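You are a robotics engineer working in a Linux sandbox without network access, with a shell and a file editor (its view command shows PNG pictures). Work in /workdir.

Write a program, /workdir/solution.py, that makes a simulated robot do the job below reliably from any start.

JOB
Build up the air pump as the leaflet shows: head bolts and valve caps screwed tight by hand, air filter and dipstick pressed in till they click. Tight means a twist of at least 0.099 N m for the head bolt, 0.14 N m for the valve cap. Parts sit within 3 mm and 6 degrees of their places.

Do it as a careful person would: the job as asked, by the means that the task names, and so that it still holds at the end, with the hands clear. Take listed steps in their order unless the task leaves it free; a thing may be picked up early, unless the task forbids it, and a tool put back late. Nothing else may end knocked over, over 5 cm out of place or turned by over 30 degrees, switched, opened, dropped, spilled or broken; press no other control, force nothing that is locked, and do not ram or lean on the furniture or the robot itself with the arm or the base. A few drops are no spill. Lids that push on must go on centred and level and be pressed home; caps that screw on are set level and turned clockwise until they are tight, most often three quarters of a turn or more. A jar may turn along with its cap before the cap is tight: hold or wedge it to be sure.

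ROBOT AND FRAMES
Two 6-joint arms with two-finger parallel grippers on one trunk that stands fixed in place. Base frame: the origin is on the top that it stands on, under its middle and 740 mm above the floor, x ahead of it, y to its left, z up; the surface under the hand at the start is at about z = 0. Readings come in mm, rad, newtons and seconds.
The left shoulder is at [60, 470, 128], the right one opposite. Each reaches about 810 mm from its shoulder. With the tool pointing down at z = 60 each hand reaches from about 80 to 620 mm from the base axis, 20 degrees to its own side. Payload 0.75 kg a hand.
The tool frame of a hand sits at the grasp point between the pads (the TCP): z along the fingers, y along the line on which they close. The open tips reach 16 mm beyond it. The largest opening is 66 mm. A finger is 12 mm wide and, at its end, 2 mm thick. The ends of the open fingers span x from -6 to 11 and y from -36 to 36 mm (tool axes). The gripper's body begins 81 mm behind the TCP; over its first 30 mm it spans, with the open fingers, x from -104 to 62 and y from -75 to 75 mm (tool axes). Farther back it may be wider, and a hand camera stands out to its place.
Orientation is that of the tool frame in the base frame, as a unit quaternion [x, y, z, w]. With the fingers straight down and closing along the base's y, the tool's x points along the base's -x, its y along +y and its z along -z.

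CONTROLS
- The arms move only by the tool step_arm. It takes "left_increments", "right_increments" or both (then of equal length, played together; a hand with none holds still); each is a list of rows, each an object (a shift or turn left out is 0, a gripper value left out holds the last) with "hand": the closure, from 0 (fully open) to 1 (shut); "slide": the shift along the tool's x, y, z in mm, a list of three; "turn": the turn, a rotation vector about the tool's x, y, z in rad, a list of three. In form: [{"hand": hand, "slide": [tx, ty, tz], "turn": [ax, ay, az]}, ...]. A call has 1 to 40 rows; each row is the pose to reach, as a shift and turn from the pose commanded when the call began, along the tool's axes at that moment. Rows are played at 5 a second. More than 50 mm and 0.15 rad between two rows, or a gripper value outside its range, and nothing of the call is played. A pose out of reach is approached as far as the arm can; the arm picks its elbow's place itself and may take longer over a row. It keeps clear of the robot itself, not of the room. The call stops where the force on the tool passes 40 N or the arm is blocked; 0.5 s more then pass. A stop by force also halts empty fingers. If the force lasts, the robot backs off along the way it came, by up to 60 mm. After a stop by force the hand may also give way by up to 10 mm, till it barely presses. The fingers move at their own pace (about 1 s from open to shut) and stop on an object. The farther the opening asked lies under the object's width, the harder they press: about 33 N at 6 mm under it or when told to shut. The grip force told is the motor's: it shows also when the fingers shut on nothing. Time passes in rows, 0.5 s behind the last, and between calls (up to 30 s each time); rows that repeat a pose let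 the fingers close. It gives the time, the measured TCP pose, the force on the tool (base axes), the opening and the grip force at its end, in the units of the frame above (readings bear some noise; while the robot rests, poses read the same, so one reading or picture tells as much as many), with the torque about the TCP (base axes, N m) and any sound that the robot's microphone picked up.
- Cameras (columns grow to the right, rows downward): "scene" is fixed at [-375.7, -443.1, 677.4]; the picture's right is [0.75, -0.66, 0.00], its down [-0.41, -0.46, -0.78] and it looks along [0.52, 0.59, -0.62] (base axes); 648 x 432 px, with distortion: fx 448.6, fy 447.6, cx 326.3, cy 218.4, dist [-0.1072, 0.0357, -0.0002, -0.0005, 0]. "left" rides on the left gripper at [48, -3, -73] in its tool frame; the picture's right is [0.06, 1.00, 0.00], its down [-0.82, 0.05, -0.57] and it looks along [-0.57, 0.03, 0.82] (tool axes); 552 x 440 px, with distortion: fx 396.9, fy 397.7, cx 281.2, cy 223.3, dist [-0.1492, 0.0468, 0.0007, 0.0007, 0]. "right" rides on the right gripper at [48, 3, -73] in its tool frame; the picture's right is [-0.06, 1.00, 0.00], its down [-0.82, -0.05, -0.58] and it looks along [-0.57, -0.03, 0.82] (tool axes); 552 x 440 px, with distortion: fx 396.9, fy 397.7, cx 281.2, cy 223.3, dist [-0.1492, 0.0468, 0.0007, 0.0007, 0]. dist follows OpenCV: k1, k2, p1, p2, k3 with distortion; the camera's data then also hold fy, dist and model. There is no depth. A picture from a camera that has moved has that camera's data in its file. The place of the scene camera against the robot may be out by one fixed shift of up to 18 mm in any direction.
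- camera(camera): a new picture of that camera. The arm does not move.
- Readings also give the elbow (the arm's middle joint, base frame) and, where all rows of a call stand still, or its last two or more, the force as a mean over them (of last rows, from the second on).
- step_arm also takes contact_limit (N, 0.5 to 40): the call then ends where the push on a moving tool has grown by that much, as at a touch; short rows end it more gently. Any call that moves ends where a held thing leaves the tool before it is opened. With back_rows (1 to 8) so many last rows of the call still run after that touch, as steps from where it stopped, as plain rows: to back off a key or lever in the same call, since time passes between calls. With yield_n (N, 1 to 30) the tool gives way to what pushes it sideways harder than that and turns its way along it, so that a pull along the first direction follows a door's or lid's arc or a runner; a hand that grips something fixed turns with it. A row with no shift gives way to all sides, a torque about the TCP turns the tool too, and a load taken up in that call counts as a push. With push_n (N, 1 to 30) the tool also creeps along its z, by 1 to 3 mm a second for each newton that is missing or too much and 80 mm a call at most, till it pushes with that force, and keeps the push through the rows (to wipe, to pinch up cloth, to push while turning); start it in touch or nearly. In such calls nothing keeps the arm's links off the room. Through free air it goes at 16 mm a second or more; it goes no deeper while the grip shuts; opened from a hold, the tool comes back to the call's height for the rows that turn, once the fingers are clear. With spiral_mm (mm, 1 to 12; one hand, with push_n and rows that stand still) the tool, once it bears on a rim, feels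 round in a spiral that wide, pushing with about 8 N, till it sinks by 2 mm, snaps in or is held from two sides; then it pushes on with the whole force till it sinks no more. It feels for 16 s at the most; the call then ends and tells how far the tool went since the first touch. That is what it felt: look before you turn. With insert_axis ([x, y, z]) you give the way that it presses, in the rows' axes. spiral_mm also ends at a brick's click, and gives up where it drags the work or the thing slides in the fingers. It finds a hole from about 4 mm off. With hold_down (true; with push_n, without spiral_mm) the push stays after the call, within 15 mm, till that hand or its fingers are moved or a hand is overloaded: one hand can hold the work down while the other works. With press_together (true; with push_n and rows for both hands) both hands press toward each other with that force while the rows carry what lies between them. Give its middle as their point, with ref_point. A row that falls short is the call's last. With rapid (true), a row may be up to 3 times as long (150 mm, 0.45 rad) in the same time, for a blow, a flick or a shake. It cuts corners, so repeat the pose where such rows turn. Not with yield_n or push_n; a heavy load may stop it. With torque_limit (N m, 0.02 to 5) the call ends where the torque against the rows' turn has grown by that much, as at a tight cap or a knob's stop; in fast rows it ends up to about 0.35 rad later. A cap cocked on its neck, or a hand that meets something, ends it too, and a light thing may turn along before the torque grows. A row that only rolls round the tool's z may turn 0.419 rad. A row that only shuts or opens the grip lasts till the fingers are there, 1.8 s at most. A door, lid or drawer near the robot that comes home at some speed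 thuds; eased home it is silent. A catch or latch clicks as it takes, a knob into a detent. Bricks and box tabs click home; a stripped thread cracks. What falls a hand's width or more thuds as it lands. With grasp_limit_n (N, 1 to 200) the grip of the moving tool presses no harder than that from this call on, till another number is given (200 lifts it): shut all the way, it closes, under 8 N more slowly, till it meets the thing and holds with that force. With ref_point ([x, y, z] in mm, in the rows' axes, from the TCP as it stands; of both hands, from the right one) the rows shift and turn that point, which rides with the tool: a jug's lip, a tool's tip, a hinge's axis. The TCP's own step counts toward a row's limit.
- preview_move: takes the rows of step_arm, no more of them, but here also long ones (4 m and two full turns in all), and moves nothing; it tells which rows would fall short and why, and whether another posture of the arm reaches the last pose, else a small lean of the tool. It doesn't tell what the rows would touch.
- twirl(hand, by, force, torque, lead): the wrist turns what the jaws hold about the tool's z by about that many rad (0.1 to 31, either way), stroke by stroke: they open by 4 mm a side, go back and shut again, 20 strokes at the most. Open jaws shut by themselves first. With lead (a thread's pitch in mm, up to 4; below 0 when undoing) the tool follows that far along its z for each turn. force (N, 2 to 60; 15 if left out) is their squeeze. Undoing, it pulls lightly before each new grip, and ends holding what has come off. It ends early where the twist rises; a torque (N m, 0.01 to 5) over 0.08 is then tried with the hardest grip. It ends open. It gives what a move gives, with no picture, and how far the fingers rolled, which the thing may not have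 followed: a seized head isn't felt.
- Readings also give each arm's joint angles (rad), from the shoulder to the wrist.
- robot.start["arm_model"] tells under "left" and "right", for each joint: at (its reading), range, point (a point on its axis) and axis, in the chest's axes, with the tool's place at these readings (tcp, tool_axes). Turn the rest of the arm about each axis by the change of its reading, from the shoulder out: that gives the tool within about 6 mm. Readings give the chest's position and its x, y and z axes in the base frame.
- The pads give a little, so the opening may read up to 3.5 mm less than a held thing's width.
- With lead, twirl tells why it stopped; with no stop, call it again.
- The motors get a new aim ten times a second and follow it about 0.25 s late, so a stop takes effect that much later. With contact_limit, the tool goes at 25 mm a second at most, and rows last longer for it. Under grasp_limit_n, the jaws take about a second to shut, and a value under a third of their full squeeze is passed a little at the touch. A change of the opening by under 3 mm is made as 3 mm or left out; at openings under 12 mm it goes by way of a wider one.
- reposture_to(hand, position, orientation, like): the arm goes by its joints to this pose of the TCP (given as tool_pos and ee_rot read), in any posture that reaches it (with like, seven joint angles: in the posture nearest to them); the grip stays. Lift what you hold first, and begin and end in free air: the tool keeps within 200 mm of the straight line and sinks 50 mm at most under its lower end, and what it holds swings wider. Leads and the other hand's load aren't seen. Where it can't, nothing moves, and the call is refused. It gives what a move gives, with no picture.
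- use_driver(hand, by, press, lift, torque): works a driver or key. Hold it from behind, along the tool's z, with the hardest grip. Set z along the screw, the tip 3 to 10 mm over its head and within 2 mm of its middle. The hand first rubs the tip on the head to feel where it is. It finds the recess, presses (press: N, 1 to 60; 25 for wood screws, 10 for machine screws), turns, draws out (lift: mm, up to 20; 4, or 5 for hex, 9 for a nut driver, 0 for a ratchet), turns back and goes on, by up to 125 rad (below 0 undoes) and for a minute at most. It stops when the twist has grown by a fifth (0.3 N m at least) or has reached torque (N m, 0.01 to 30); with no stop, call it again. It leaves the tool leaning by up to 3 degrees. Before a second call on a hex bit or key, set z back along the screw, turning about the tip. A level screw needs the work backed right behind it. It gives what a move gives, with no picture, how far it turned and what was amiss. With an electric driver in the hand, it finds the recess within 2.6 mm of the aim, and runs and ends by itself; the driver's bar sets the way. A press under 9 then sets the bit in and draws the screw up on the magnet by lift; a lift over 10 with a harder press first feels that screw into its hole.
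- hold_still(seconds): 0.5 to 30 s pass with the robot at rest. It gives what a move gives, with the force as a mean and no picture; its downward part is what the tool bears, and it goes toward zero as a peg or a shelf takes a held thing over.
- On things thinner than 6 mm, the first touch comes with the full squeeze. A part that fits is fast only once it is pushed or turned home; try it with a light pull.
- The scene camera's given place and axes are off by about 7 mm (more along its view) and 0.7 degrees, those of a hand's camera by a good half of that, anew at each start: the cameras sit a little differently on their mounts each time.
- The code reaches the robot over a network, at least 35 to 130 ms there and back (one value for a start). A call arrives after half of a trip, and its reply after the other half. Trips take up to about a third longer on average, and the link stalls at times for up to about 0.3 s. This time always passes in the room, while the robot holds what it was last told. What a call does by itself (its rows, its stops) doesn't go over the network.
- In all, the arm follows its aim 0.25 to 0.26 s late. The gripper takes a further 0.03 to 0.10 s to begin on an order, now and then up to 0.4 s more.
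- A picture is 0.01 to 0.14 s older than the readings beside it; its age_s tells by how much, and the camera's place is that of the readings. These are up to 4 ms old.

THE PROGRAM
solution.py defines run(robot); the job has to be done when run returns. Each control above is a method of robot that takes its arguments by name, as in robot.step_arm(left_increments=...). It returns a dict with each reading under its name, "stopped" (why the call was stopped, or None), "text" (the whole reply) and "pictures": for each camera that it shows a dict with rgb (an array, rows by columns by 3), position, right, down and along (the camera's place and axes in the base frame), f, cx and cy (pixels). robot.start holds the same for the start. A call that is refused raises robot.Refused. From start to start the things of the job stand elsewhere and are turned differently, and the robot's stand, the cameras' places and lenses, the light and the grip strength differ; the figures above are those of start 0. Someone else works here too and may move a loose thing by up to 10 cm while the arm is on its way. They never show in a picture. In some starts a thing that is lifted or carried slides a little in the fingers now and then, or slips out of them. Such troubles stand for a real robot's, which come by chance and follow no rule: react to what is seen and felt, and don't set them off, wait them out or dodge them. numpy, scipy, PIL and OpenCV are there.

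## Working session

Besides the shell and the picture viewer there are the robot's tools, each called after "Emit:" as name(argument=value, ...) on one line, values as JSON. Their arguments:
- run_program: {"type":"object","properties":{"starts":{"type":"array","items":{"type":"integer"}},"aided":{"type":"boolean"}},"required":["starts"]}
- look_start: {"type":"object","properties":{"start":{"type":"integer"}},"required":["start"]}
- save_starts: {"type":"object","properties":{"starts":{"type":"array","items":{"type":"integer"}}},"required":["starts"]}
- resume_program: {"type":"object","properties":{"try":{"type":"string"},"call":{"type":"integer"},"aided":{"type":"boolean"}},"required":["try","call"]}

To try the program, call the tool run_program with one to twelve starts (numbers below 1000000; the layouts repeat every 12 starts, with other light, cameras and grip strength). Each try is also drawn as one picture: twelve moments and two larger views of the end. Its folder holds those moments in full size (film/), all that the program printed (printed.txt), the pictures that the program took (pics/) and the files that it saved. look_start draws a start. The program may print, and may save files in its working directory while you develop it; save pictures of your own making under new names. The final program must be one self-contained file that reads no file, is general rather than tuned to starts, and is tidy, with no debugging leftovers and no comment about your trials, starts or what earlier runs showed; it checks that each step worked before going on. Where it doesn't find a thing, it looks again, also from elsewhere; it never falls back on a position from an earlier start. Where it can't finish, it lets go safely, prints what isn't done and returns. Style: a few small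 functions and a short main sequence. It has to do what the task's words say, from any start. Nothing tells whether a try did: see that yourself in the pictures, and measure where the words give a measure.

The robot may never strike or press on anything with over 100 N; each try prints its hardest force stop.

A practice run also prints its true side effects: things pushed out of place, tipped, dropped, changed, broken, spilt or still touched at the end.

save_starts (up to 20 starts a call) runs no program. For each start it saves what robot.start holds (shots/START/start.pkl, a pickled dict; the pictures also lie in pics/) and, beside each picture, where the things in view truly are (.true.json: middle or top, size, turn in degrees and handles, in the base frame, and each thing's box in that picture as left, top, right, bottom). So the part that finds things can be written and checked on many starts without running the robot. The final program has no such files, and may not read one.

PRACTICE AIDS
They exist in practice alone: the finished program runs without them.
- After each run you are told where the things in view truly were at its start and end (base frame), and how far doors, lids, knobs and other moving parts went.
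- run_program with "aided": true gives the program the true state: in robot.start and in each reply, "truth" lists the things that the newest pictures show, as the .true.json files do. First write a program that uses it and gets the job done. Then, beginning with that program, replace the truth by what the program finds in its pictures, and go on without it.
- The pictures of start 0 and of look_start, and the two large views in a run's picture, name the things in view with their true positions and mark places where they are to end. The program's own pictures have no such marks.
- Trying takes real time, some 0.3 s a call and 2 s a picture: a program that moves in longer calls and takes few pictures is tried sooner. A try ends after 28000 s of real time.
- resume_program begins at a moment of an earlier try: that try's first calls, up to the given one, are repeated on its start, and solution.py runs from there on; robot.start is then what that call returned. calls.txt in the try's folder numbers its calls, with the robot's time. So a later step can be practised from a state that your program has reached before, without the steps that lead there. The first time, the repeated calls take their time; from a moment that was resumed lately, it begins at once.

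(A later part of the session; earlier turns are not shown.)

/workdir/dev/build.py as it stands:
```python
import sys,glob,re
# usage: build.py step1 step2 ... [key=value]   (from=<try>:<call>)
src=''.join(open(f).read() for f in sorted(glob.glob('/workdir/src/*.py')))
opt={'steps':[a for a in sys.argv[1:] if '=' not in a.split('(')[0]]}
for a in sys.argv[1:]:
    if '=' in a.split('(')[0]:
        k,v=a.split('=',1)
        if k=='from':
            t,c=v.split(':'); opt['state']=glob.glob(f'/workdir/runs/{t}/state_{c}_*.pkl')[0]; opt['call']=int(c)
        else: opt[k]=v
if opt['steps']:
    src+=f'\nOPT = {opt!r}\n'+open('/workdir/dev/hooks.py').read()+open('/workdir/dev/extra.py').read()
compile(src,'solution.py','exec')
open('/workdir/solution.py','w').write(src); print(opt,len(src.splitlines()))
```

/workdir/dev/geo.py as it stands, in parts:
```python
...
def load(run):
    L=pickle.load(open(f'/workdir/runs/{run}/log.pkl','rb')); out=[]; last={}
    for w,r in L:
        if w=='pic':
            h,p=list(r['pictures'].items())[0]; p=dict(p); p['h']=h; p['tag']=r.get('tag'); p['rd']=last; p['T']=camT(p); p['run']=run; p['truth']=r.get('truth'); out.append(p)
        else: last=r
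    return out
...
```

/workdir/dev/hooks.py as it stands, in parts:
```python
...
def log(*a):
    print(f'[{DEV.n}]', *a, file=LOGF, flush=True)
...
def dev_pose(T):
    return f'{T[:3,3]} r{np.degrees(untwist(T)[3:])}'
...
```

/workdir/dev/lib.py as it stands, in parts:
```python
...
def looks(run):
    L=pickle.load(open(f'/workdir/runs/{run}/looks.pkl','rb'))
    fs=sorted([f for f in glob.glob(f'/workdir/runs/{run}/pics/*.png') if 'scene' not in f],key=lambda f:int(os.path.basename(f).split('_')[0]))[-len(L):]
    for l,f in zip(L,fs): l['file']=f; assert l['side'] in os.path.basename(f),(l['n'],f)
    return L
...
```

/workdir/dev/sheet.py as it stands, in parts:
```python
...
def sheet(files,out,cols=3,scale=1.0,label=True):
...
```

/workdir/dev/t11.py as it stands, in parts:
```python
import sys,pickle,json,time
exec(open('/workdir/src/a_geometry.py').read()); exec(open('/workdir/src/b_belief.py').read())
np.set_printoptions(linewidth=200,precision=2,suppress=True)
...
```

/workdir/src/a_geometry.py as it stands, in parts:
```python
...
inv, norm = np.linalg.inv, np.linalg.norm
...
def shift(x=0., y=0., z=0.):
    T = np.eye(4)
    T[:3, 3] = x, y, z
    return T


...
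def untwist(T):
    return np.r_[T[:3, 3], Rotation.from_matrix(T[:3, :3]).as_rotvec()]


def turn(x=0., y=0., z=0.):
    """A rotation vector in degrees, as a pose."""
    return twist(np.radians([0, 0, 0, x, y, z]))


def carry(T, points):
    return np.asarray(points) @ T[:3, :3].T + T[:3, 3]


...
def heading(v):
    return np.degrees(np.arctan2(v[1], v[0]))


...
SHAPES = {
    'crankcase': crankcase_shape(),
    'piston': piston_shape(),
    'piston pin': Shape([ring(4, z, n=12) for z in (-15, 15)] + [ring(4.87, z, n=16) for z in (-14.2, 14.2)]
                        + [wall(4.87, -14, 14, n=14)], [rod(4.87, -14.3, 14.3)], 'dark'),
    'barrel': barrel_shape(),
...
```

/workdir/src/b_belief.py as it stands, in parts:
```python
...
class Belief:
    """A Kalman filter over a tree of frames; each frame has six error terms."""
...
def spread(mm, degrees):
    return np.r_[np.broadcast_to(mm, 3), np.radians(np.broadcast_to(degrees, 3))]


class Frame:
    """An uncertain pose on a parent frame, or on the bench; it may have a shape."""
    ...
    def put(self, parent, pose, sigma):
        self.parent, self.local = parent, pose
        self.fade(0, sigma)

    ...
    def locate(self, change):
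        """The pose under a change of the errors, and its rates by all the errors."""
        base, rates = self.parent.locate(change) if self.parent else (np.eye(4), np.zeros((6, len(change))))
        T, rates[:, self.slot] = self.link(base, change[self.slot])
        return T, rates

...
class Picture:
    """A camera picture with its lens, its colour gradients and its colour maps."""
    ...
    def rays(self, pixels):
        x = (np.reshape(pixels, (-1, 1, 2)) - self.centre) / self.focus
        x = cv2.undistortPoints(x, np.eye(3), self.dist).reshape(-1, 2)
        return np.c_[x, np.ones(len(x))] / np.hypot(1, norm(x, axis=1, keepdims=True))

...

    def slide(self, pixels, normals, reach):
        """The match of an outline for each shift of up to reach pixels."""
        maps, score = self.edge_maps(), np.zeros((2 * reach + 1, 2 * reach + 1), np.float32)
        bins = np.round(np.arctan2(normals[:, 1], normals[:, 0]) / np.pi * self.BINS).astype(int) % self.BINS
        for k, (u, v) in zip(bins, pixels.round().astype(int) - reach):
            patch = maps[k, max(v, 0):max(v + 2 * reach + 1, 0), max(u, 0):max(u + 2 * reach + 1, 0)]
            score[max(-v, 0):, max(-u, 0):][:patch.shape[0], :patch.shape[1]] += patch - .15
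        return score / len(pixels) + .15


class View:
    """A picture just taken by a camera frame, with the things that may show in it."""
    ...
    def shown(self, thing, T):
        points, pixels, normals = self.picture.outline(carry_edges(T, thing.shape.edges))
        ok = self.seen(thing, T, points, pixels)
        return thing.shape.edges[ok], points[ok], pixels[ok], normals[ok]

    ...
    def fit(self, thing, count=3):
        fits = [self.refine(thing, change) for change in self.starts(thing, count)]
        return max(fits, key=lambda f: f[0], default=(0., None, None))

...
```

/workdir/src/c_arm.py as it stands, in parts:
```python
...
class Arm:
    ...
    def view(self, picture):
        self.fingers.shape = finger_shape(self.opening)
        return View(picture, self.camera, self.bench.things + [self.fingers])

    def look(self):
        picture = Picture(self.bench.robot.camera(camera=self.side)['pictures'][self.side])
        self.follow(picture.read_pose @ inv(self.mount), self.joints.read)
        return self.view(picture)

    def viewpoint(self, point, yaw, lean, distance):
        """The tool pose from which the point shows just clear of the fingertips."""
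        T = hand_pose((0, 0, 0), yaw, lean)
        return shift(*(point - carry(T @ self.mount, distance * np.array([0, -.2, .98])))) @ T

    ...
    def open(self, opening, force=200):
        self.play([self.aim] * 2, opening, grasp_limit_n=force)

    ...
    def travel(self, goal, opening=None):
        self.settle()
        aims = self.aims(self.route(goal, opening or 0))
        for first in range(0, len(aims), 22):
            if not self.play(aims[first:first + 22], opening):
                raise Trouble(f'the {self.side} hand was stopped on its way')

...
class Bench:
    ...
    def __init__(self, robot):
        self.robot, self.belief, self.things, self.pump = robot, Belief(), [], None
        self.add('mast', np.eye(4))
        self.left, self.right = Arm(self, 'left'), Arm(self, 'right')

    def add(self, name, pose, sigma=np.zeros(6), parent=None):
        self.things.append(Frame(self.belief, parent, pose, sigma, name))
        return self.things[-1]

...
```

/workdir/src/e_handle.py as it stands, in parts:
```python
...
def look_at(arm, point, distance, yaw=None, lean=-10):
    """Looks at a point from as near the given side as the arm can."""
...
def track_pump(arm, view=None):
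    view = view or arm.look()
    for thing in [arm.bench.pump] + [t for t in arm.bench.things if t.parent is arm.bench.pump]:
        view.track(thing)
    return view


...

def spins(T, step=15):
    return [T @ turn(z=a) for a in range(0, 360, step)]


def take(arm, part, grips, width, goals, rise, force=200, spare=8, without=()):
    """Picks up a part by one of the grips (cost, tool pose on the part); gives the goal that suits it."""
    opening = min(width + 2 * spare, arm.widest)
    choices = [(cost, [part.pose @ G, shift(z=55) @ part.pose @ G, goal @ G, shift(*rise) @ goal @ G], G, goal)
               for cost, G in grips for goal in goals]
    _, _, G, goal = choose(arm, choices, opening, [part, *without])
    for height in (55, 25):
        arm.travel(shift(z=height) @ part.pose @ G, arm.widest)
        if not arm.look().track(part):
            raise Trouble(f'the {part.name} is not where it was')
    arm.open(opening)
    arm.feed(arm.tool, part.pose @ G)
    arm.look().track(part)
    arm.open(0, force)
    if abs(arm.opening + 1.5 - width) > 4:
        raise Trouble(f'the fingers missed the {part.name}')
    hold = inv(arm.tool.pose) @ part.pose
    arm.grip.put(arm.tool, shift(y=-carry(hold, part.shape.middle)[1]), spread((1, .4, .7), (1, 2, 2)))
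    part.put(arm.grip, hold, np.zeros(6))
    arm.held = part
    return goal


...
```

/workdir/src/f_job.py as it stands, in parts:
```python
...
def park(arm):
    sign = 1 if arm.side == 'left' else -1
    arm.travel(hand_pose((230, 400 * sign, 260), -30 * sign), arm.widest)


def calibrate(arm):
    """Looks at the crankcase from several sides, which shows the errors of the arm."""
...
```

```bash
cd /workdir; grep -v 'track head bolt\|track crank\|track valve cap' runs/024_start0/log.txt | cut -c1-165 | tail -n +18 | head -120
```

```text
[903] l 3 air filter [ 66.47 286.23  36.17] z [ 0.29 -0.25] yaw -0.3 lag [ 0.15 -0.55  0.79] F [ 0.30  0.20 -3.30] w 42.6 32.5
[904] l 3 air filter [ 66.10 286.06  39.56] z [ 0.20 -0.19] yaw -0.4 lag [ 0.55 -0.47  1.39] F [-0.40  0.40 -3.00] w 42.6 32.6
[905] l 3 air filter [ 66.67 285.72  44.81] z [-0.27  0.14] yaw -0.3 lag [ 0.57 -0.47  0.09] F [ 0.40 -0.60 -1.90] w 42.6 33.1
[906] l 1 air filter [ 66.66 285.62  45.41] z [-0.27  0.15] yaw -0.3 lag [ 0.71 -0.37  0.39] F [-1.10  1.80 -2.30] w 42.6 32.5
[907]   track air filter 0.56 moved [ 0.64 -0.10  0.05] at [ 3.69  0.27 53.02] r[ 68.08 166.14   0.20]
[911] l 22 air filter [  2.76   0.96 159.13] z [-0.21 -0.69] yaw -29.7 lag [-2.96 -1.23  3.97] F [-1.20  6.70 -2.20] w 42.6 32.6
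[912]   track air filter 0.56 moved [ 0.02 -0.14 -0.11] at [ 3.54  0.25 53.12] r[ 68.04 166.01   0.30]
[913] l 3 air filter [  1.13  -0.05 150.64] z [-0.18 -0.43] yaw -29.7 lag [-0.47 -0.00 -1.68] F [ 1.20 -5.20  1.80] w 42.6 32.8
[914] l 3 air filter [  0.56  -0.16 141.75] z [-0.18 -0.43] yaw -29.8 lag [-0.48 -0.21 -0.59] F [ 2.00 -6.40  1.50] w 42.6 32.8
[915] l 3 air filter [  0.10  -1.54 136.32] z [-0.29  0.22] yaw -30.1 lag [-0.15  0.36  0.56] F [ 1.80 -7.20  1.50] w 42.6 32.7
[916] l 3 air filter [ -0.28  -0.90 134.54] z [-0.20  0.15] yaw -30.0 lag [ 0.18 -0.09 -0.64] F [ 0.90 -3.20  2.00] w 42.6 32.8
[917] l 3 air filter [  0.01  -1.10 131.43] z [-0.29  0.22] yaw -30.0 lag [-0.04 -0.02 -0.54] F [ 1.10 -0.90  1.60] w 42.6 33.2
[918] l 1 air filter [  0.12  -1.30 131.23] z [-0.29  0.22] yaw -30.0 lag [-0.12  0.12 -0.88] F [-0.40  0.20  1.70] w 42.6 33.2
[920] l 3 air filter [ -0.25   0.36 127.37] z [-0.17 -0.38] yaw -30.1 lag [-0.46 -1.14  1.86] F [-0.20  0.40  0.50] w 42.6 33.2
[921] l 3 air filter [ -0.08  -1.24 126.86] z [-0.22 -0.06] yaw -30.0 lag [-0.58 -0.30  0.37] F [-1.00 -1.70  2.30] w 42.6 33.5
[922] l 3 air filter [  0.88  -1.04 125.53] z [-0.39 -0.08] yaw -30.1 lag [-1.39 -0.43 -0.32] F [ 0.80 -0.70  6.60] w 42.6 32.8
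[923] l 3 air filter [  0.99  -0.89 121.34] z [-0.39 -0.09] yaw -29.9 lag [-1.87 -0.57  1.88] F [ 1.20 -3.20  2.30] w 42.6 33.2
[924] l 3 air filter [  1.09  -0.80 120.54] z [-0.39 -0.09] yaw -29.9 lag [-2.42 -0.62  0.68] F [ 1.30 -4.30  1.80] w 42.6 32.9
[925] l 3 air filter [  1.12  -1.11 119.57] z [-0.19  0.20] yaw -29.9 lag [-3.14 -0.57 -0.31] F [ 2.30 -4.30  3.00] w 42.6 33.0
[926] l 3 air filter [  1.18  -1.22 119.45] z [-0.25  0.52] yaw -29.8 lag [-3.74 -0.82 -2.22] F [0.40 2.20 5.60] w 42.6 32.8
[927] l 3 air filter [  1.27  -1.18 119.33] z [-0.34  0.58] yaw -29.9 lag [-4.36 -1.08 -4.13] F [0.40 4.70 8.20] w 42.6 32.9
[928] l 3 air filter [  1.17  -1.18 119.33] z [-0.34  0.58] yaw -29.9 lag [-4.90 -1.28 -6.14] F [ 1.80  2.30 11.00] w 42.6 32.7
[929] l 3 air filter [  1.23  -1.08 119.23] z [-0.41  0.49] yaw -29.9 lag [-5.48 -1.47 -8.06] F [ 1.30  2.80 12.90] w 42.6 32.6
[929] short 11.131001040669986
[930]   track air filter 0.58 moved [-0.13  0.28  0.00] at [ 3.87  0.19 53.08] r[ 68.28 166.51   0.04]
[930] TRUTH [([156.0, 49.0, 149.0], -120.0, 1, [119.0, 179.0])]
[931] l 4 air filter [  1.11  -0.91 119.13] z [-0.21 -0.06] yaw -29.9 lag [-1.13 -0.21 -2.70] F [ 1.30  2.50 17.40] w 42.6 32.8
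[932] TEXT step_arm {} left joints allow a turn about the tool's z of: [3.142, -2.967] | heard: snap
[932] l 4 air filter [  1.53  -0.64 118.41] z [-0.33  0.17] yaw -29.9 lag [-2.16 -0.73 -5.00] F [ 2.60  3.60 20.40] w 42.6 33.1
[933] l 4 air filter [  1.50  -0.70 118.41] z [-0.29  0.43] yaw -29.9 lag [-3.14 -1.12 -8.00] F [ 1.70  5.40 24.20] w 42.6 32.6
[934] l 4 air filter [  1.56  -0.90 118.40] z [-0.34  0.75] yaw -29.9 lag [ -4.10  -1.37 -11.00] F [ 0.60  6.20 27.80] w 42.6 32.9
[935] l 4 air filter [  1.71  -1.27 118.37] z [-0.49  1.13] yaw -29.8 lag [ -5.10  -1.39 -14.00] F [ 1.10  8.30 32.80] w 42.6 32.5
[936] l 4 air filter [  1.83  -1.48 118.35] z [-0.60  1.36] yaw -29.8 lag [ -6.19  -1.19 -17.00] F [ 2.00  8.70 36.40] w 42.6 33.1
[936] pressed : [[1.0, 0.0, 0.0002], [0.0, 1.0, 0.0], [-0.0002, 0.0, 1.0]]
[937]   track air filter 0.52 moved [-0.20  0.71  0.12] at [ 4.61  0.19 52.94] r[ -67.94 -165.72    0.52]
[937] TRUTH [([156.0, 49.0, 148.0], -119.0, 0, [118.0, 178.0])]
[938] l 1 tcp [  1.94  -4.05 171.51] z [ 0.63 -1.48] yaw -74.4 lag [-0.57 -0.31  0.12] F [1.10 0.60 1.10] w 42.6 32.5
[939] l 2 tcp [ -2.16  -5.31 171.34] z [ 0.52 -1.40] yaw -74.9 lag [3.53 0.99 0.32] F [-0.10 -1.40  0.90] w 54.5 0.0
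[940] l 6 tcp [ -2.37  -4.74 199.18] z [ 0.36 -0.86] yaw -75.1 lag [3.73 0.49 7.52] F [-0.80  1.30 -3.00] w 54.5 0.1
[941]   track head 0.95 moved [ 0.13  0.08 -0.10] at [ -0.08  -0.79 108.06] r[-0.02 -0.25 -0.03]
[941]   track air filter 0.64 moved [-0.57  0.46 -0.21] at [  0.36  -0.58 118.38] r[ -0.07  -0.39 -29.79]
[941] TRUTH [([156.0, 49.0, 148.0], -119.0, 0, [118.0, 178.0])]
[941] === checkpoint fit_filter 124s cpu 8
[941] === step fit_dipstick
[949] l 17 tcp [ 63.72 224.19 106.79] z [ 16.56 -17.78] yaw -45.3 lag [ 1.30  0.86 -0.25] F [-0.70 -0.30  2.30] w 65.5 0.1
[950]   track dipstick 0.68 moved [ 0.67 -1.15  0.30] at [ 66.61 222.94   4.17] r[-0.01 -0.00 -0.18]
[952] l 3 tcp [ 66.11 225.14  76.46] z [ 16.87 -17.10] yaw -44.8 lag [-0.56 -1.19  0.17] F [ 1.20 -0.40  2.60] w 65.5 0.0
[953]   track dipstick 0.71 moved [ 0.09  0.18 -0.31] at [ 66.65 223.05   3.96] r[-0.01 -0.00 -0.18]
[954] l 2 tcp [ 65.59 225.47  75.74] z [ 16.92 -17.10] yaw -45.4 lag [-0.06 -1.59  0.97] F [ 0.00 -1.30  1.60] w 28.5 0.0
[955] l 3 tcp [ 67.35 224.37  67.26] z [ 17.02 -17.11] yaw -45.1 lag [-1.40  0.64 -1.23] F [0.20 0.60 2.50] w 28.5 0.0
[956] l 3 tcp [ 66.79 224.85  60.42] z [ 17.18 -17.08] yaw -45.0 lag [-1.50  0.33 -0.77] F [-0.40 -0.10  2.80] w 28.5 0.1
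[957] l 3 tcp [ 66.95 224.73  57.04] z [ 17.17 -17.15] yaw -45.0 lag [-2.06  0.24 -0.98] F [ 0.50 -0.30  2.00] w 28.5 0.0
[958] l 3 tcp [ 66.54 224.23  53.71] z [ 17.22 -17.03] yaw -45.0 lag [-2.21  0.62 -0.68] F [-0.10  0.40  1.70] w 28.5 0.1
[959] l 3 tcp [ 66.01 224.79  51.59] z [ 17.26 -17.00] yaw -44.9 lag [-2.02  0.12 -1.08] F [0.00 0.30 1.80] w 28.5 0.1
[960]   track dipstick 0.66 moved [ 0.13 -0.08  0.40] at [ 66.68 223.04   4.19] r[-0.01 -0.00 -0.18]
[961] l 2 tcp [ 65.80 224.80  51.40] z [ 17.38 -17.03] yaw -44.8 lag [-1.92  0.22 -1.08] F [0.30 0.00 4.70] w 17.5 32.8
[961] goal [-48.82  -0.03  56.52] r[  6.33 154.76  -1.13] -9.063717096361842
[962] l 3 dipstick [ 66.12 223.77  13.70] z [0.22 0.04] yaw -0.2 lag [ 0.50 -0.50  0.50] F [ 0.80  0.40 -3.70] w 17.5 33.3
[963] l 3 dipstick [ 66.26 222.69  21.36] z [0.26 0.16] yaw -0.5 lag [0.48 0.30 1.09] F [ 0.10 -0.90 -2.80] w 17.5 32.8
[964] l 3 dipstick [ 66.56 223.61  26.38] z [-0.02 -0.04] yaw -0.4 lag [ 0.46 -0.21  1.12] F [ 0.40 -0.30 -3.30] w 17.5 33.3
[965] l 3 dipstick [ 66.38 223.01  30.60] z [-0.06  0.11] yaw -0.5 lag [0.79 0.19 0.92] F [ 1.30 -0.30 -3.00] w 17.5 32.9
[966] l 3 dipstick [ 65.63 222.75  35.11] z [ 0.24 -0.10] yaw -0.6 lag [1.45 0.61 0.21] F [ 0.20 -0.50 -3.90] w 17.5 33.2
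[967]   track dipstick 0.61 moved [-0.26  0.21 -0.13] at [18.72 -0.11 43.51] r[ -59.48 -143.76   13.02]
[969] l 22 dipstick [-44.23   0.42 132.77] z [-0.36 -0.39] yaw 40.2 lag [-2.41 -0.14  2.77] F [0.50 0.20 1.90] w 17.5 33.4
[970] l 4 dipstick [-44.02   1.30  51.38] z [-0.35 -0.91] yaw 40.1 lag [-2.68 -0.61  2.90] F [-0.50 -0.30  1.40] w 17.5 32.6
[971]   track dipstick 0.71 moved [0.08 0.06 0.24] at [18.55 -0.03 43.34] r[ -59.46 -144.10   13.00]
[971]   track barrel 0.76 moved [-0.15  0.05  0.62] at [-0.26 -0.35 58.60] r[ 0.07 -0.27  0.05]
[971]   track head 0.41 moved [-0.06 -0.06  0.17] at [ -0.08  -0.81 108.14] r[-0.03 -0.21 -0.02]
[972] l 3 dipstick [-44.12   1.08  47.06] z [-0.74 -0.67] yaw 40.3 lag [-1.39 -0.08  0.05] F [0.40 0.70 1.50] w 17.5 33.5
[973] l 3 dipstick [-45.33   0.32  43.42] z [-0.50 -0.26] yaw 40.0 lag [-1.59  0.04  0.77] F [ 0.00 -1.10  1.50] w 17.5 33.3
[974] l 3 dipstick [-46.06   0.40  40.76] z [-0.29 -0.02] yaw 40.1 lag [-1.65 -0.22  0.47] F [ 0.50 -0.90  1.50] w 17.5 32.8
[975] l 1 dipstick [-46.76   0.49  40.37] z [-0.29 -0.00] yaw 40.2 lag [-1.24 -0.40  0.23] F [ 0.10 -0.70  2.20] w 17.5 32.7
[976]   track head 0.33 moved [0.00 0.00 0.00] at [ -0.09  -0.81 108.15] r[-0.04 -0.22 -0.02]
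[977] l 3 dipstick [-48.23   0.35  38.60] z [ 0.05 -0.01] yaw 39.7 lag [ 1.09 -0.09  0.36] F [-0.10 -1.50  1.40] w 17.5 32.9
[978] l 3 dipstick [-47.91   0.15  36.82] z [ 0.07 -0.03] yaw 39.6 lag [1.40 0.07 0.16] F [-0.90 -0.60  1.00] w 17.5 32.8
[979] l 3 dipstick [-48.39  -0.42  34.63] z [0.07 0.06] yaw 40.1 lag [2.31 0.57 0.36] F [-1.20 -1.40  2.00] w 17.5 33.9
[980] l 3 dipstick [-48.05  -0.14  32.36] z [0.17 0.06] yaw 40.1 lag [2.61 0.38 0.66] F [-1.20 -1.00  2.30] w 17.5 32.7
[981] l 3 dipstick [-46.61   0.05  29.86] z [ 0.05 -0.04] yaw 40.2 lag [1.77 0.25 1.16] F [0.50 0.20 1.50] w 17.5 32.5
[982] l 3 dipstick [-46.49  -0.05  28.97] z [ 0.04 -0.04] yaw 40.2 lag [1.60 0.36 0.06] F [-0.50 -0.30  1.90] w 17.5 33.3
[983] l 3 dipstick [-46.27   0.63  26.58] z [ 0.03 -0.12] yaw 40.3 lag [ 1.27 -0.23  0.46] F [-0.20 -0.70  1.00] w 17.5 32.6
[984] l 3 dipstick [-46.67  -0.52  24.62] z [0.14 0.15] yaw 39.9 lag [1.41 0.51 0.46] F [-0.20  0.10  1.90] w 17.5 32.6
[985] l 3 dipstick [-46.43  -0.83  22.33] z [0.13 0.15] yaw 39.9 lag [1.15 0.94 0.76] F [-0.80 -1.30  1.80] w 17.5 32.8
[986] l 3 dipstick [-46.11  -0.02  21.12] z [0.01 0.04] yaw 40.0 lag [ 0.75  0.55 -0.05] F [-1.00 -1.30  2.20] w 17.5 32.4
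[987] l 3 dipstick [-46.18   0.07  19.14] z [0.00 0.06] yaw 40.1 lag [ 0.51  0.43 -0.05] F [-0.20 -0.50  1.80] w 17.5 32.6
[988] l 3 dipstick [-46.24   0.37  17.15] z [-0.01  0.06] yaw 40.1 lag [ 0.30  0.11 -0.05] F [ 0.20 -1.10  2.40] w 17.5 33.5
[989] l 3 dipstick [-46.52   0.67  14.57] z [-0.02 -0.19] yaw 40.1 lag [ 0.34 -0.06  0.55] F [-0.10 -0.90  1.20] w 17.5 33.2
[990] l 3 dipstick [-46.68  -0.14  12.98] z [-0.02 -0.05] yaw 40.2 lag [0.45 0.46 0.16] F [-1.50  0.00  3.40] w 17.5 32.8
[991] l 3 dipstick [-46.24  -0.21  12.85] z [-0.27 -0.05] yaw 40.2 lag [ 0.25  0.58 -1.74] F [-0.70  2.00  7.10] w 17.5 33.0
[992] l 3 dipstick [-46.22  -0.23  12.74] z [-0.50 -0.12] yaw 39.8 lag [ 0.27  0.69 -3.64] F [-0.90  3.30 14.40] w 17.5 32.5
[993] l 3 dipstick [-46.14  -0.27  12.64] z [-0.53  0.04] yaw 39.5 lag [ 0.16  0.63 -5.53] F [-1.60  3.90 16.60] w 17.5 32.5
[994] l 3 dipstick [-46.12  -0.36  12.64] z [-0.53  0.16] yaw 39.4 lag [-0.00  0.64 -7.53] F [-1.00  9.40 16.60] w 17.5 32.5
[994] short 6.320897566049744
[995]   track dipstick 0.68 moved [-0.02  0.04  0.05] at [18.56  0.01 43.21] r[ -59.41 -144.19   13.03]
[995] TRUTH [([109.0, 49.0, 35.0], -51.0, 1, [13.0, 56.0])]
[996] TEXT step_arm {} left joints allow a turn about the tool's z of: [0.349, -0.175] | heard: snap
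[996] l 4 dipstick [-46.36   0.12  11.71] z [-0.45  0.04] yaw 39.7 lag [-0.47 -0.35 -1.48] F [-1.70 11.10 21.10] w 17.5 32.2
[997] l 4 dipstick [-46.27   0.10  11.70] z [-0.56  0.09] yaw 39.9 lag [-0.81 -0.40 -4.48] F [-2.30 10.10 25.70] w 17.5 32.7
[998] l 4 dipstick [-46.10  -0.15  11.69] z [-0.70  0.29] yaw 39.7 lag [-1.21 -0.34 -7.48] F [-3.40 13.60 32.00] w 17.5 32.9
[999] l 4 dipstick [-45.86  -0.34  11.39] z [-0.81  0.54] yaw 39.8 lag [ -1.82  -0.23 -10.18] F [-2.90 16.00 34.90] w 17.5 33.5
[999] pressed , 0.0, 0.0001], [0.0, 1.0, 0.0001], [-0.0001, -0.0001, 1.0]]
[1000]   track dipstick 0.64 moved [-0.28  0.07  0.30] at [18.68  0.05 42.82] r[ -59.14 -143.68   13.36]
[1000] TRUTH [([109.0, 49.0, 34.0], -50.0, 0, [12.0, 55.0])]
[1001] l 1 tcp [-48.28   0.08  58.29] z [24.97 -2.32] yaw -4.7 lag [-0.02 -0.62  0.77] F [-2.00  4.80  7.80] w 17.5 33.1
[1002] l 2 tcp [-49.63  -1.99  57.78] z [24.55 -2.84] yaw -4.3 lag [1.38 1.38 1.37] F [ 0.40  0.10 -1.50] w 25.5 0.0
[1003] l 6 tcp [-49.93   0.45  83.88] z [24.45 -2.05] yaw -4.7 lag [ 1.38 -1.22 10.17] F [ 0.20 -0.60 -3.00] w 25.5 0.1
[1004]   track barrel 0.80 moved [-0.16 -0.04 -0.01] at [-0.38 -0.36 58.55] r[ 0.02 -0.15  0.03]
[1004]   track head 0.59 moved [-0.02 -0.00  0.02] at [ -0.11  -0.82 108.17] r[-0.07 -0.18 -0.02]
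[1004]   track dipstick 0.69 moved [-0.84  0.44  0.38] at [-46.94  -0.34  12.71] r[-0.54 -0.07 39.75]
[1004] TRUTH [([109.0, 49.0, 34.0], -50.0, 0, [12.0, 55.0])]
[1004] === checkpoint fit_dipstick 238s cpu 19
```

```bash
cd /workdir; cp dev/extra.py dev/extra_press.py; cat dev/sheet.py; python - <<'E'
import cv2,numpy as np
rows=[]
for r in range(4):
    row=[]
    for s in range(3*r,3*r+3):
        im=cv2.imread(f'shots/{s}/pics/000_scene.png'); row.append(cv2.resize(im,(520,346),interpolation=cv2.INTER_AREA))
    rows.append(np.hstack(row))
cv2.imwrite('v/a.png',np.vstack(rows))
rows=[]
for r in range(4):
    row=[]
    for s in range(3*r,3*r+3):
        for c in ('left','right'): row.append(cv2.resize(cv2.imread(f'shots/{s}/pics/000_{c}.png'),(260,207),interpolation=cv2.INTER_AREA))
    rows.append(np.hstack(row))
cv2.imwrite('v/b.png',np.vstack(rows))
E
```

```text
import sys,cv2,numpy as np,os
def sheet(files,out,cols=3,scale=1.0,label=True):
    ims=[]
    for f in files:
        im=cv2.imread(f) if isinstance(f,str) else f.copy()
        im=cv2.resize(im,None,fx=scale,fy=scale,interpolation=cv2.INTER_CUBIC if scale>1 else cv2.INTER_AREA)
        if label and isinstance(f,str): cv2.putText(im,os.path.basename(f)[:-4],(4,14),0,0.5,(0,255,255),1)
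        ims.append(im)
    H=max(i.shape[0] for i in ims); W=max(i.shape[1] for i in ims)
    rows=(len(ims)+cols-1)//cols
    S=np.zeros((rows*H,cols*W,3),np.uint8)
    for k,im in enumerate(ims):
        S[k//cols*H:k//cols*H+im.shape[0],k%cols*W:k%cols*W+im.shape[1]]=im
    cv2.imwrite(out,S)
if __name__=='__main__':
    sheet(sys.argv[4:],sys.argv[1],int(sys.argv[2]),float(sys.argv[3]))
```

View /workdir/v/a.png

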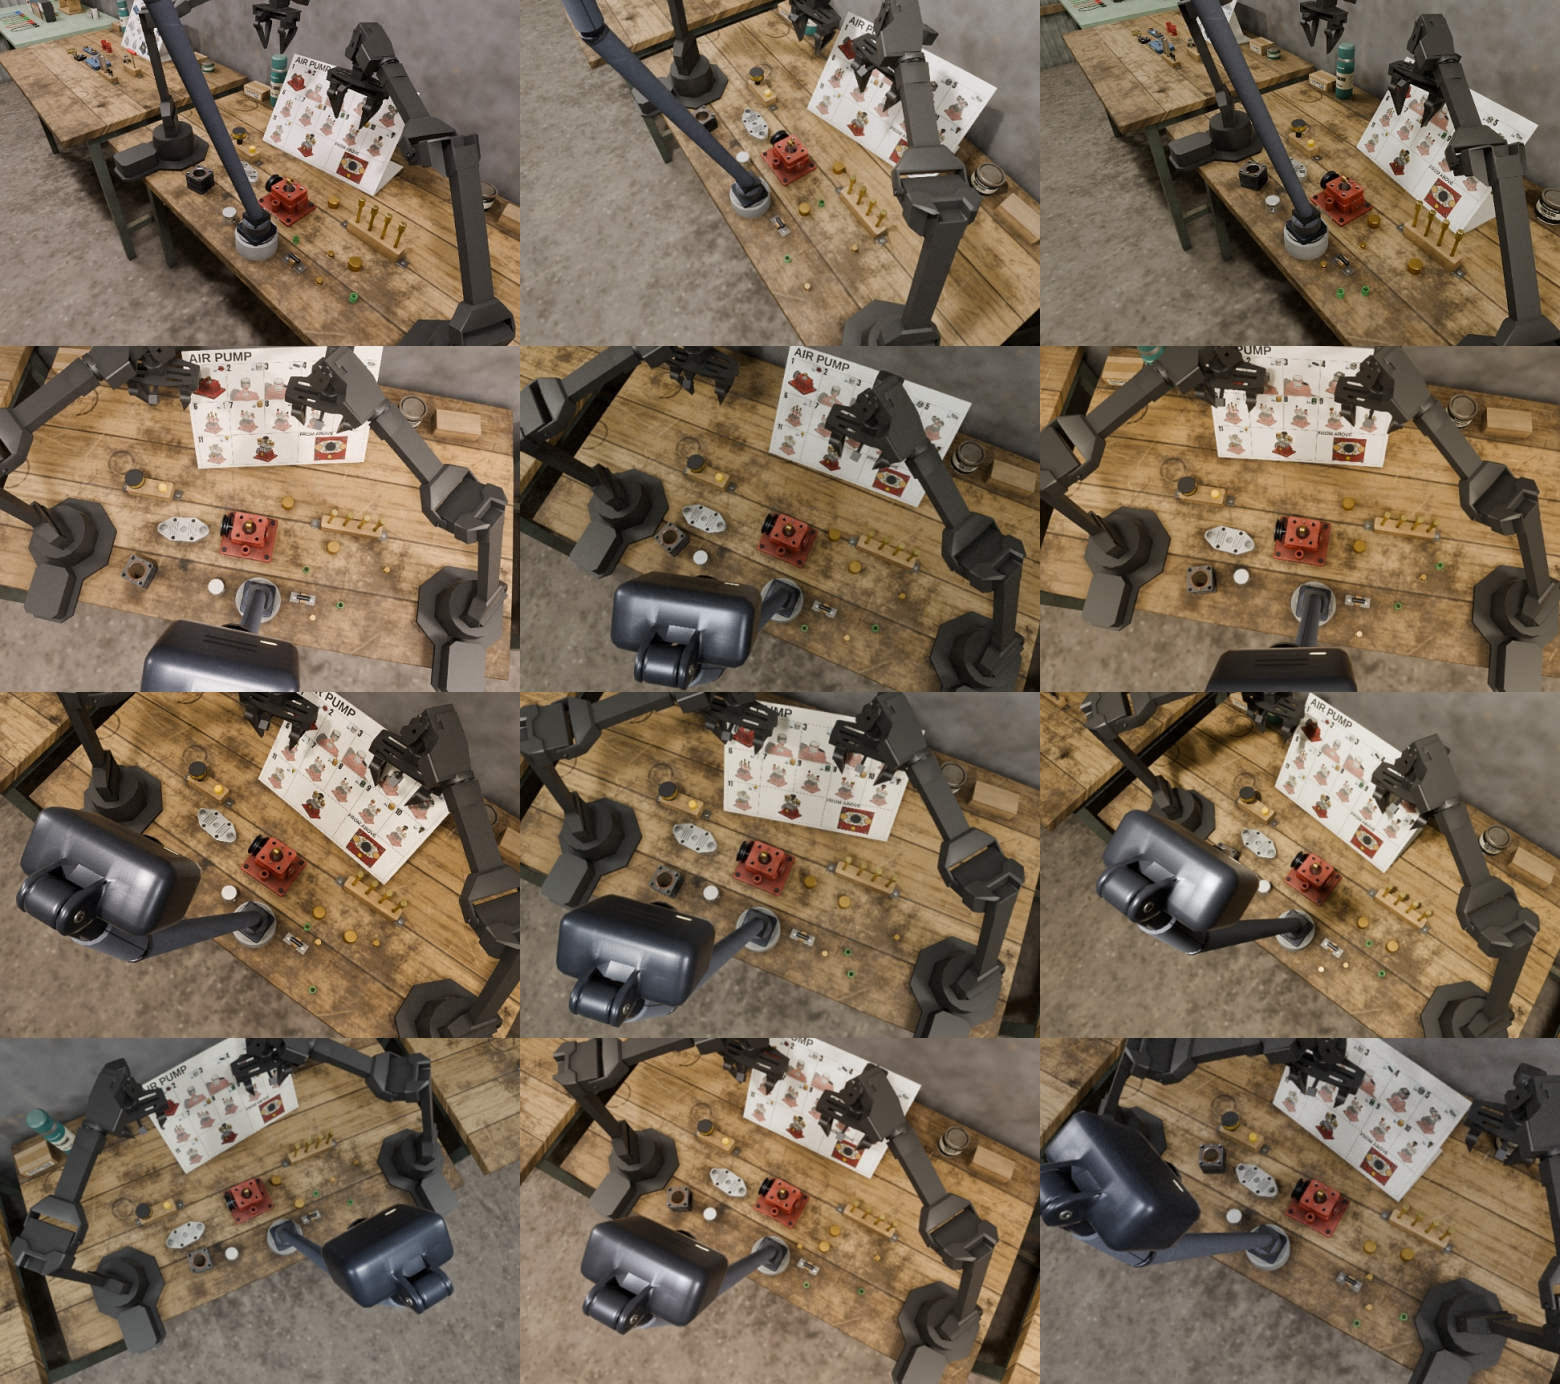

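```bash
cd /workdir; python - <<'E'
exec(open('dev/lib.py').read())
L=looks('008_start0')
print([(l['n'],l['side']) for l in L])
S=[l for l in L if l['n']<=56]
fs=[l['file'] for l in S if l['side']=='right'][-4:]+[l['file'] for l in S if l['side']=='left'][-4:]
sheet(fs[:2]+fs[2:4]+fs[4:6],'v/a.png',3,.95)
E
```

```text
Traceback (most recent call last):
  File "<stdin>", line 2, in <module>
  File "<string>", line 9, in looks
FileNotFoundError: [Errno 2] No such file or directory: '/workdir/runs/008_start0/looks.pkl'
```

View /workdir/v/a.png

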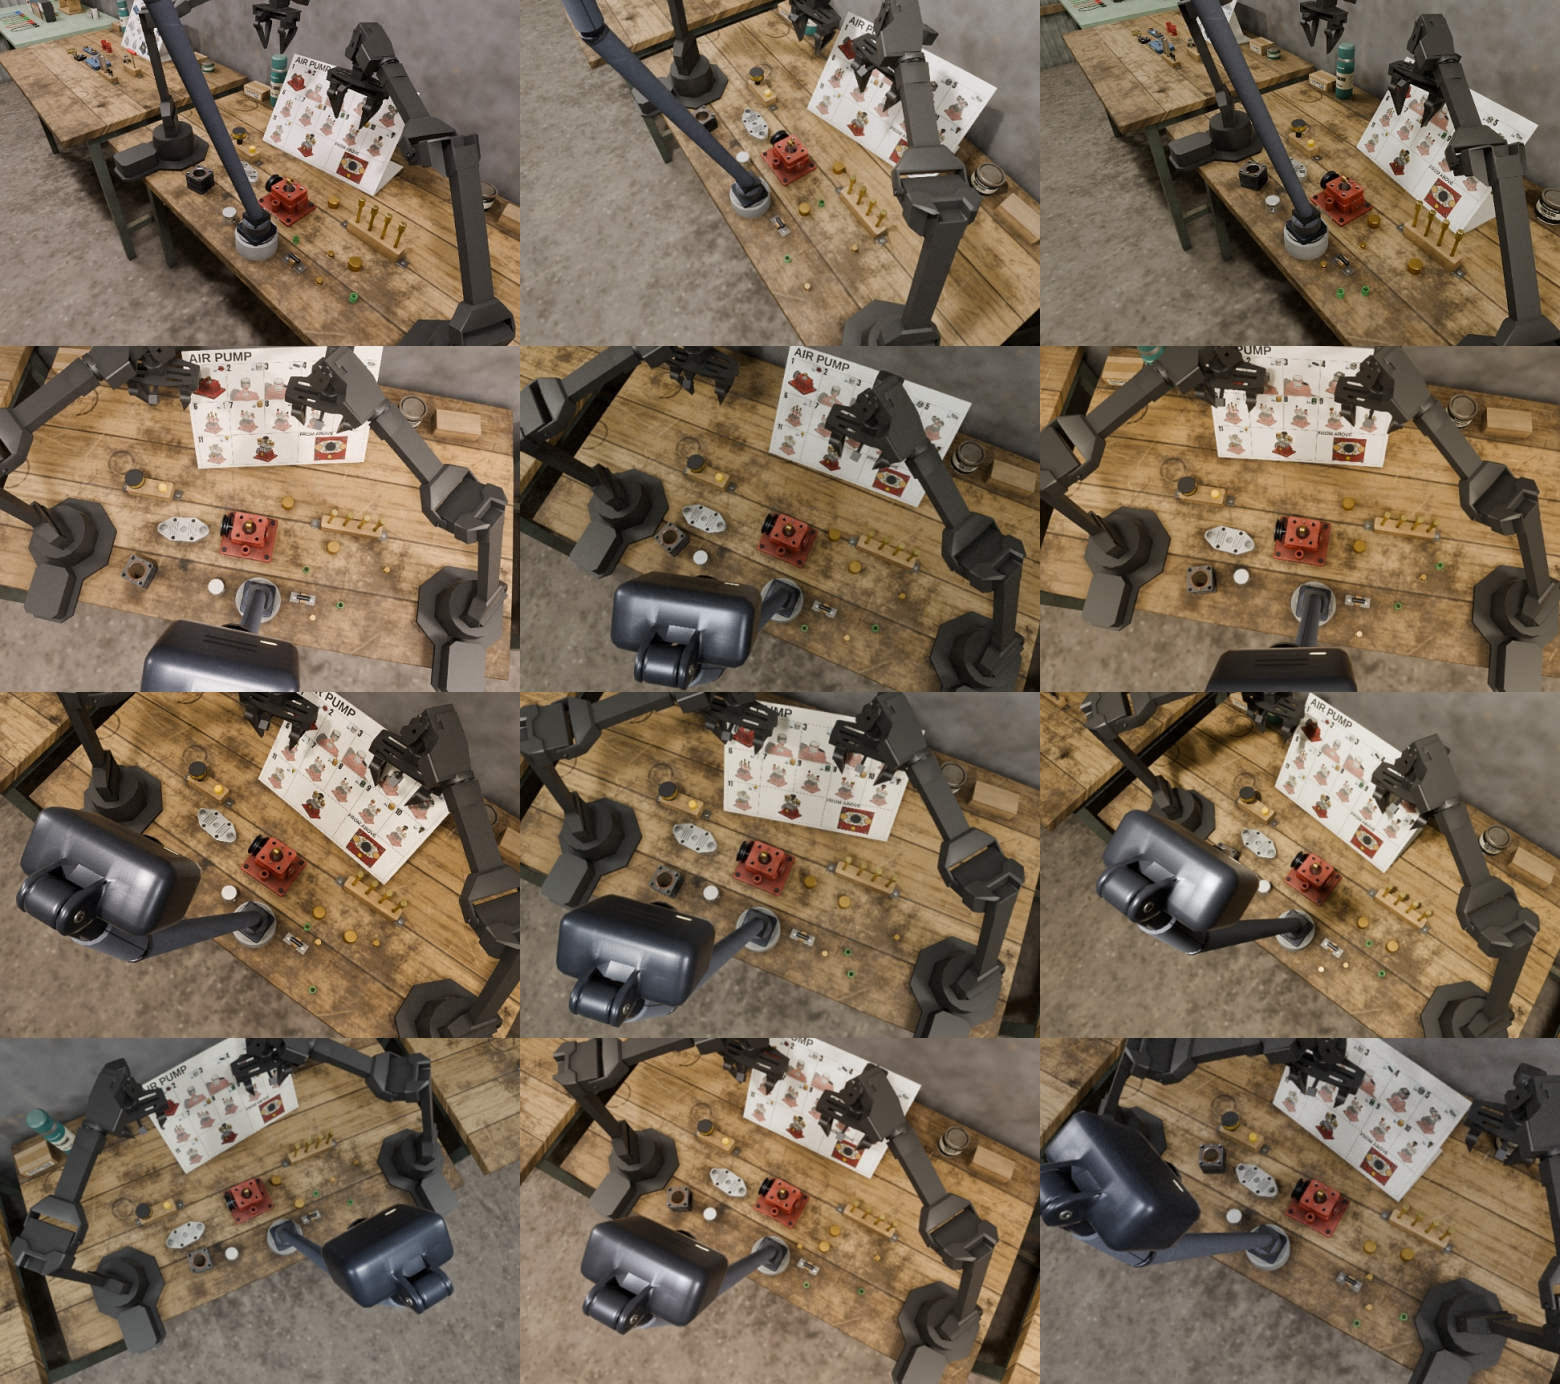

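```bash
cd /workdir; python - <<'E'
s=open('src/b_belief.py').read()
s=s.replace('''    def slide(self, pixels''','''    def colour_map(self, colour):
        """How much each pixel is of that colour (0 to 1), judged against the bench's wood."""
        if colour not in self.maps:
            r, g, b = cv2.split(np.log(cv2.GaussianBlur(self.rgb.astype(np.float32), (0, 0), .8) + 8))
            light, red, yellow = (r + g) / 2, r - g, g - b
            wood = (light > np.percentile(light, 30)) & (yellow > np.percentile(yellow, 40))
            light, red, yellow = (tone - np.median(tone[wood]) for tone in (light, red, yellow))
            tests = {'red': [red - .22], 'green': [-red - .3], 'brass': [yellow - .2, .22 - red],
                     'light': [-red - .08, -yellow - .14, light + .15], 'dark': [-light - .45, -yellow - .05]}
            self.maps[colour] = (np.min(tests[colour], axis=0) / .12 + .5).clip(0, 1)
        return self.maps[colour]

    def patches(self, colour, radius):
        """The middles of the patches of a colour that are about this many pixels in radius."""
        heat = cv2.GaussianBlur(self.colour_map(colour), (0, 0), radius * .6)
        peaks = (heat == cv2.dilate(heat, np.ones((int(radius) | 1,) * 2))) & (heat > .15)
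        return cv2.connectedComponentsWithStats(peaks.astype(np.uint8))[3][1:]

    def slide(self, pixels''')
open('src/b_belief.py','w').write(s)
s=open('src/c_arm.py').read()
s=s.replace("""        self.add('mast', np.eye(4))
""","""        self.add('mast', np.eye(4))
        self.probe = Frame(self.belief)
""")
open('src/c_arm.py','w').write(s)
E
cat > src/d_find.py <<'E'


# ----------------------------------------------------------------- finding

def spins(T, step=15, span=360):
    return [T @ turn(z=a) for a in range(0, span, step)]


def spot(view, probe, name, rests, radius):
    """The (match, pose) of each patch of the part's colour, lying in the best of these ways."""
    picture, eye, found = view.picture, view.camera.pose, []
    probe.name, probe.shape = name, SHAPES[name]
    scale = picture.focus[0] * -eye[2, 2] / eye[2, 3]

    def laid(rest, pixel):
        ray, middle = eye[:3, :3] @ picture.rays(pixel)[0], carry(rest, probe.shape.middle)
        return shift(*(eye[:3, 3] + ray * (middle[2] - eye[2, 3]) / min(ray[2], -.1) - middle)) @ rest

    def guess(rest, pixel):
        T = inv(eye) @ laid(rest, pixel)
        _, _, pixels, normals = view.shown(probe, T)
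        if len(pixels) < 25:
            return 0., rest
        reach, some = int(radius * scale * .7) + 4, slice(None, None, len(pixels) // 90 + 1)
        score = picture.slide(pixels[some], normals[some], reach)
        return score.max(), laid(rest, pixel + np.unravel_index(score.argmax(), score.shape)[::-1] - reach)

    for pixel in picture.patches(probe.shape.colour, radius * scale):
        score, T = max((guess(rest, pixel) for rest in rests), key=lambda g: g[0])
        if score > .3:
            probe.put(None, T, spread((2, 2, .1), (.05, .05, 5)))
            match, change, _ = view.fit(probe, 2)
            if match:
                T = probe.locate(change)[0]
                found.append((match, T))
    return sorted(found, key=lambda f: -f[0])
E
python - <<'E'
s=open('/workdir/src/e_handle.py').read()
a=s.index("def spins"); b=s.index("def take")
open('/workdir/src/e_handle.py','w').write(s[:a]+s[b:])
E
cat > dev/t12.py <<'E'
exec(open('/workdir/dev/lib.py').read())
for s in range(12):
    st=pickle.load(open(f'/workdir/shots/{s}/start.pkl','rb'))
    b=Belief(); pic=Picture(st['pictures']['scene']); cam=Frame(b,None,pic.read_pose,spread(1,.1)); probe=Frame(b)
    t=time.time(); F=spot(View(pic,cam,[]),probe,'crankcase',spins(np.eye(4),10),50)
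    print(s,f'{time.time()-t:.1f}s',[(round(m,2),T[:2,3].round().tolist(),round(heading(T[:,0]))) for m,T in F])
E
python dev/t12.py
```

```text
0 0.5s [(0.72, [159.0, 53.0], 0), (0.37, [159.0, 1471.0], 178), (0.32, [837.0, 583.0], -116), (0.25, [334.0, -18.0], -72)]
1 0.3s [(0.69, [184.0, 74.0], -1), (0.29, [600.0, 324.0], 171)]
2 0.3s [(0.72, [173.0, 60.0], 0), (0.27, [312.0, -125.0], -81)]
3 0.4s [(0.81, [163.0, 57.0], 0), (0.28, [403.0, -95.0], -173), (0.2, [524.0, 215.0], -118)]
4 0.4s [(0.79, [169.0, 34.0], 0), (0.3, [657.0, 180.0], 21), (0.25, [401.0, -146.0], -115)]
5 0.3s [(0.78, [147.0, 28.0], 0), (0.24, [366.0, -47.0], -177)]
6 0.3s [(0.72, [158.0, 50.0], 0), (0.31, [304.0, -86.0], 169)]
7 0.4s [(0.81, [161.0, 55.0], 0), (0.27, [443.0, 242.0], -88), (0.24, [326.0, -100.0], 102)]
8 0.4s [(0.73, [163.0, 63.0], -1), (0.28, [618.0, 393.0], 101), (0.25, [310.0, -4.0], -101)]
9 0.3s [(0.79, [159.0, 56.0], 0), (0.29, [588.0, 198.0], 93)]
10 0.3s [(0.77, [165.0, 50.0], 1), (0.19, [399.0, -28.0], 90)]
11 0.3s [(0.76, [158.0, -50.0], 0), (0.19, [298.0, -130.0], 89)]
```

```bash
cd /workdir; cat > dev/extra.py <<'E'
def setup2(bench):
    pic = Picture(bench.robot.start['pictures']['scene'])
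    cam = Frame(bench.belief, None, pic.read_pose, spread(1, .1))
    match, T = spot(View(pic, cam, []), bench.probe, 'crankcase', spins(np.eye(4), 10), 50)[0]
    bench.pump = bench.add('crankcase', shift(*T[:2, 3]) @ turn(z=heading(T[:, 0])), spread((18, 18, .1), (.05, .05, 2)))
    bench.add('leaflet', shift(120), parent=bench.pump)
    for arm in (bench.right, bench.left): park(arm)
    for arm, sign in ((bench.right, -1), (bench.left, 1)):
        calibrate(arm)
        for x, yy in ((190, 110), (20, 110), (20, 260), (190, 260)):
            arm.travel(arm.viewpoint(np.array([x, yy * sign, 0]), -90 * sign, -20, 300)); arm.look()
        for x, yy, yaw, lean in ((40, 150, 150, -10), (150, 200, 0, -10), (100, 280, 30, -25)):
            look_at(arm, np.array([x, yy * sign, 0]), 260, yaw * -sign, lean)
        park(arm)
    for a in (bench.left, bench.right): log(a.side, np.degrees(a.joints.offsets), a.base.local[:3, 3], untwist(inv(a.mount) @ a.camera.local)[:3])
    log('pump', dev_pose(bench.pump.pose))
E
python - <<'E'
s=open('/workdir/src/e_handle.py').read()
s=s.replace("[t for t in arm.bench.things if t.parent is arm.bench.pump]:","[t for t in arm.bench.things if t.parent is arm.bench.pump and len(t.shape.edges)]:")
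open('/workdir/src/e_handle.py','w').write(s)
E
python dev/build.py setup2
```

```text
{'steps': ['setup2']} 1167
```

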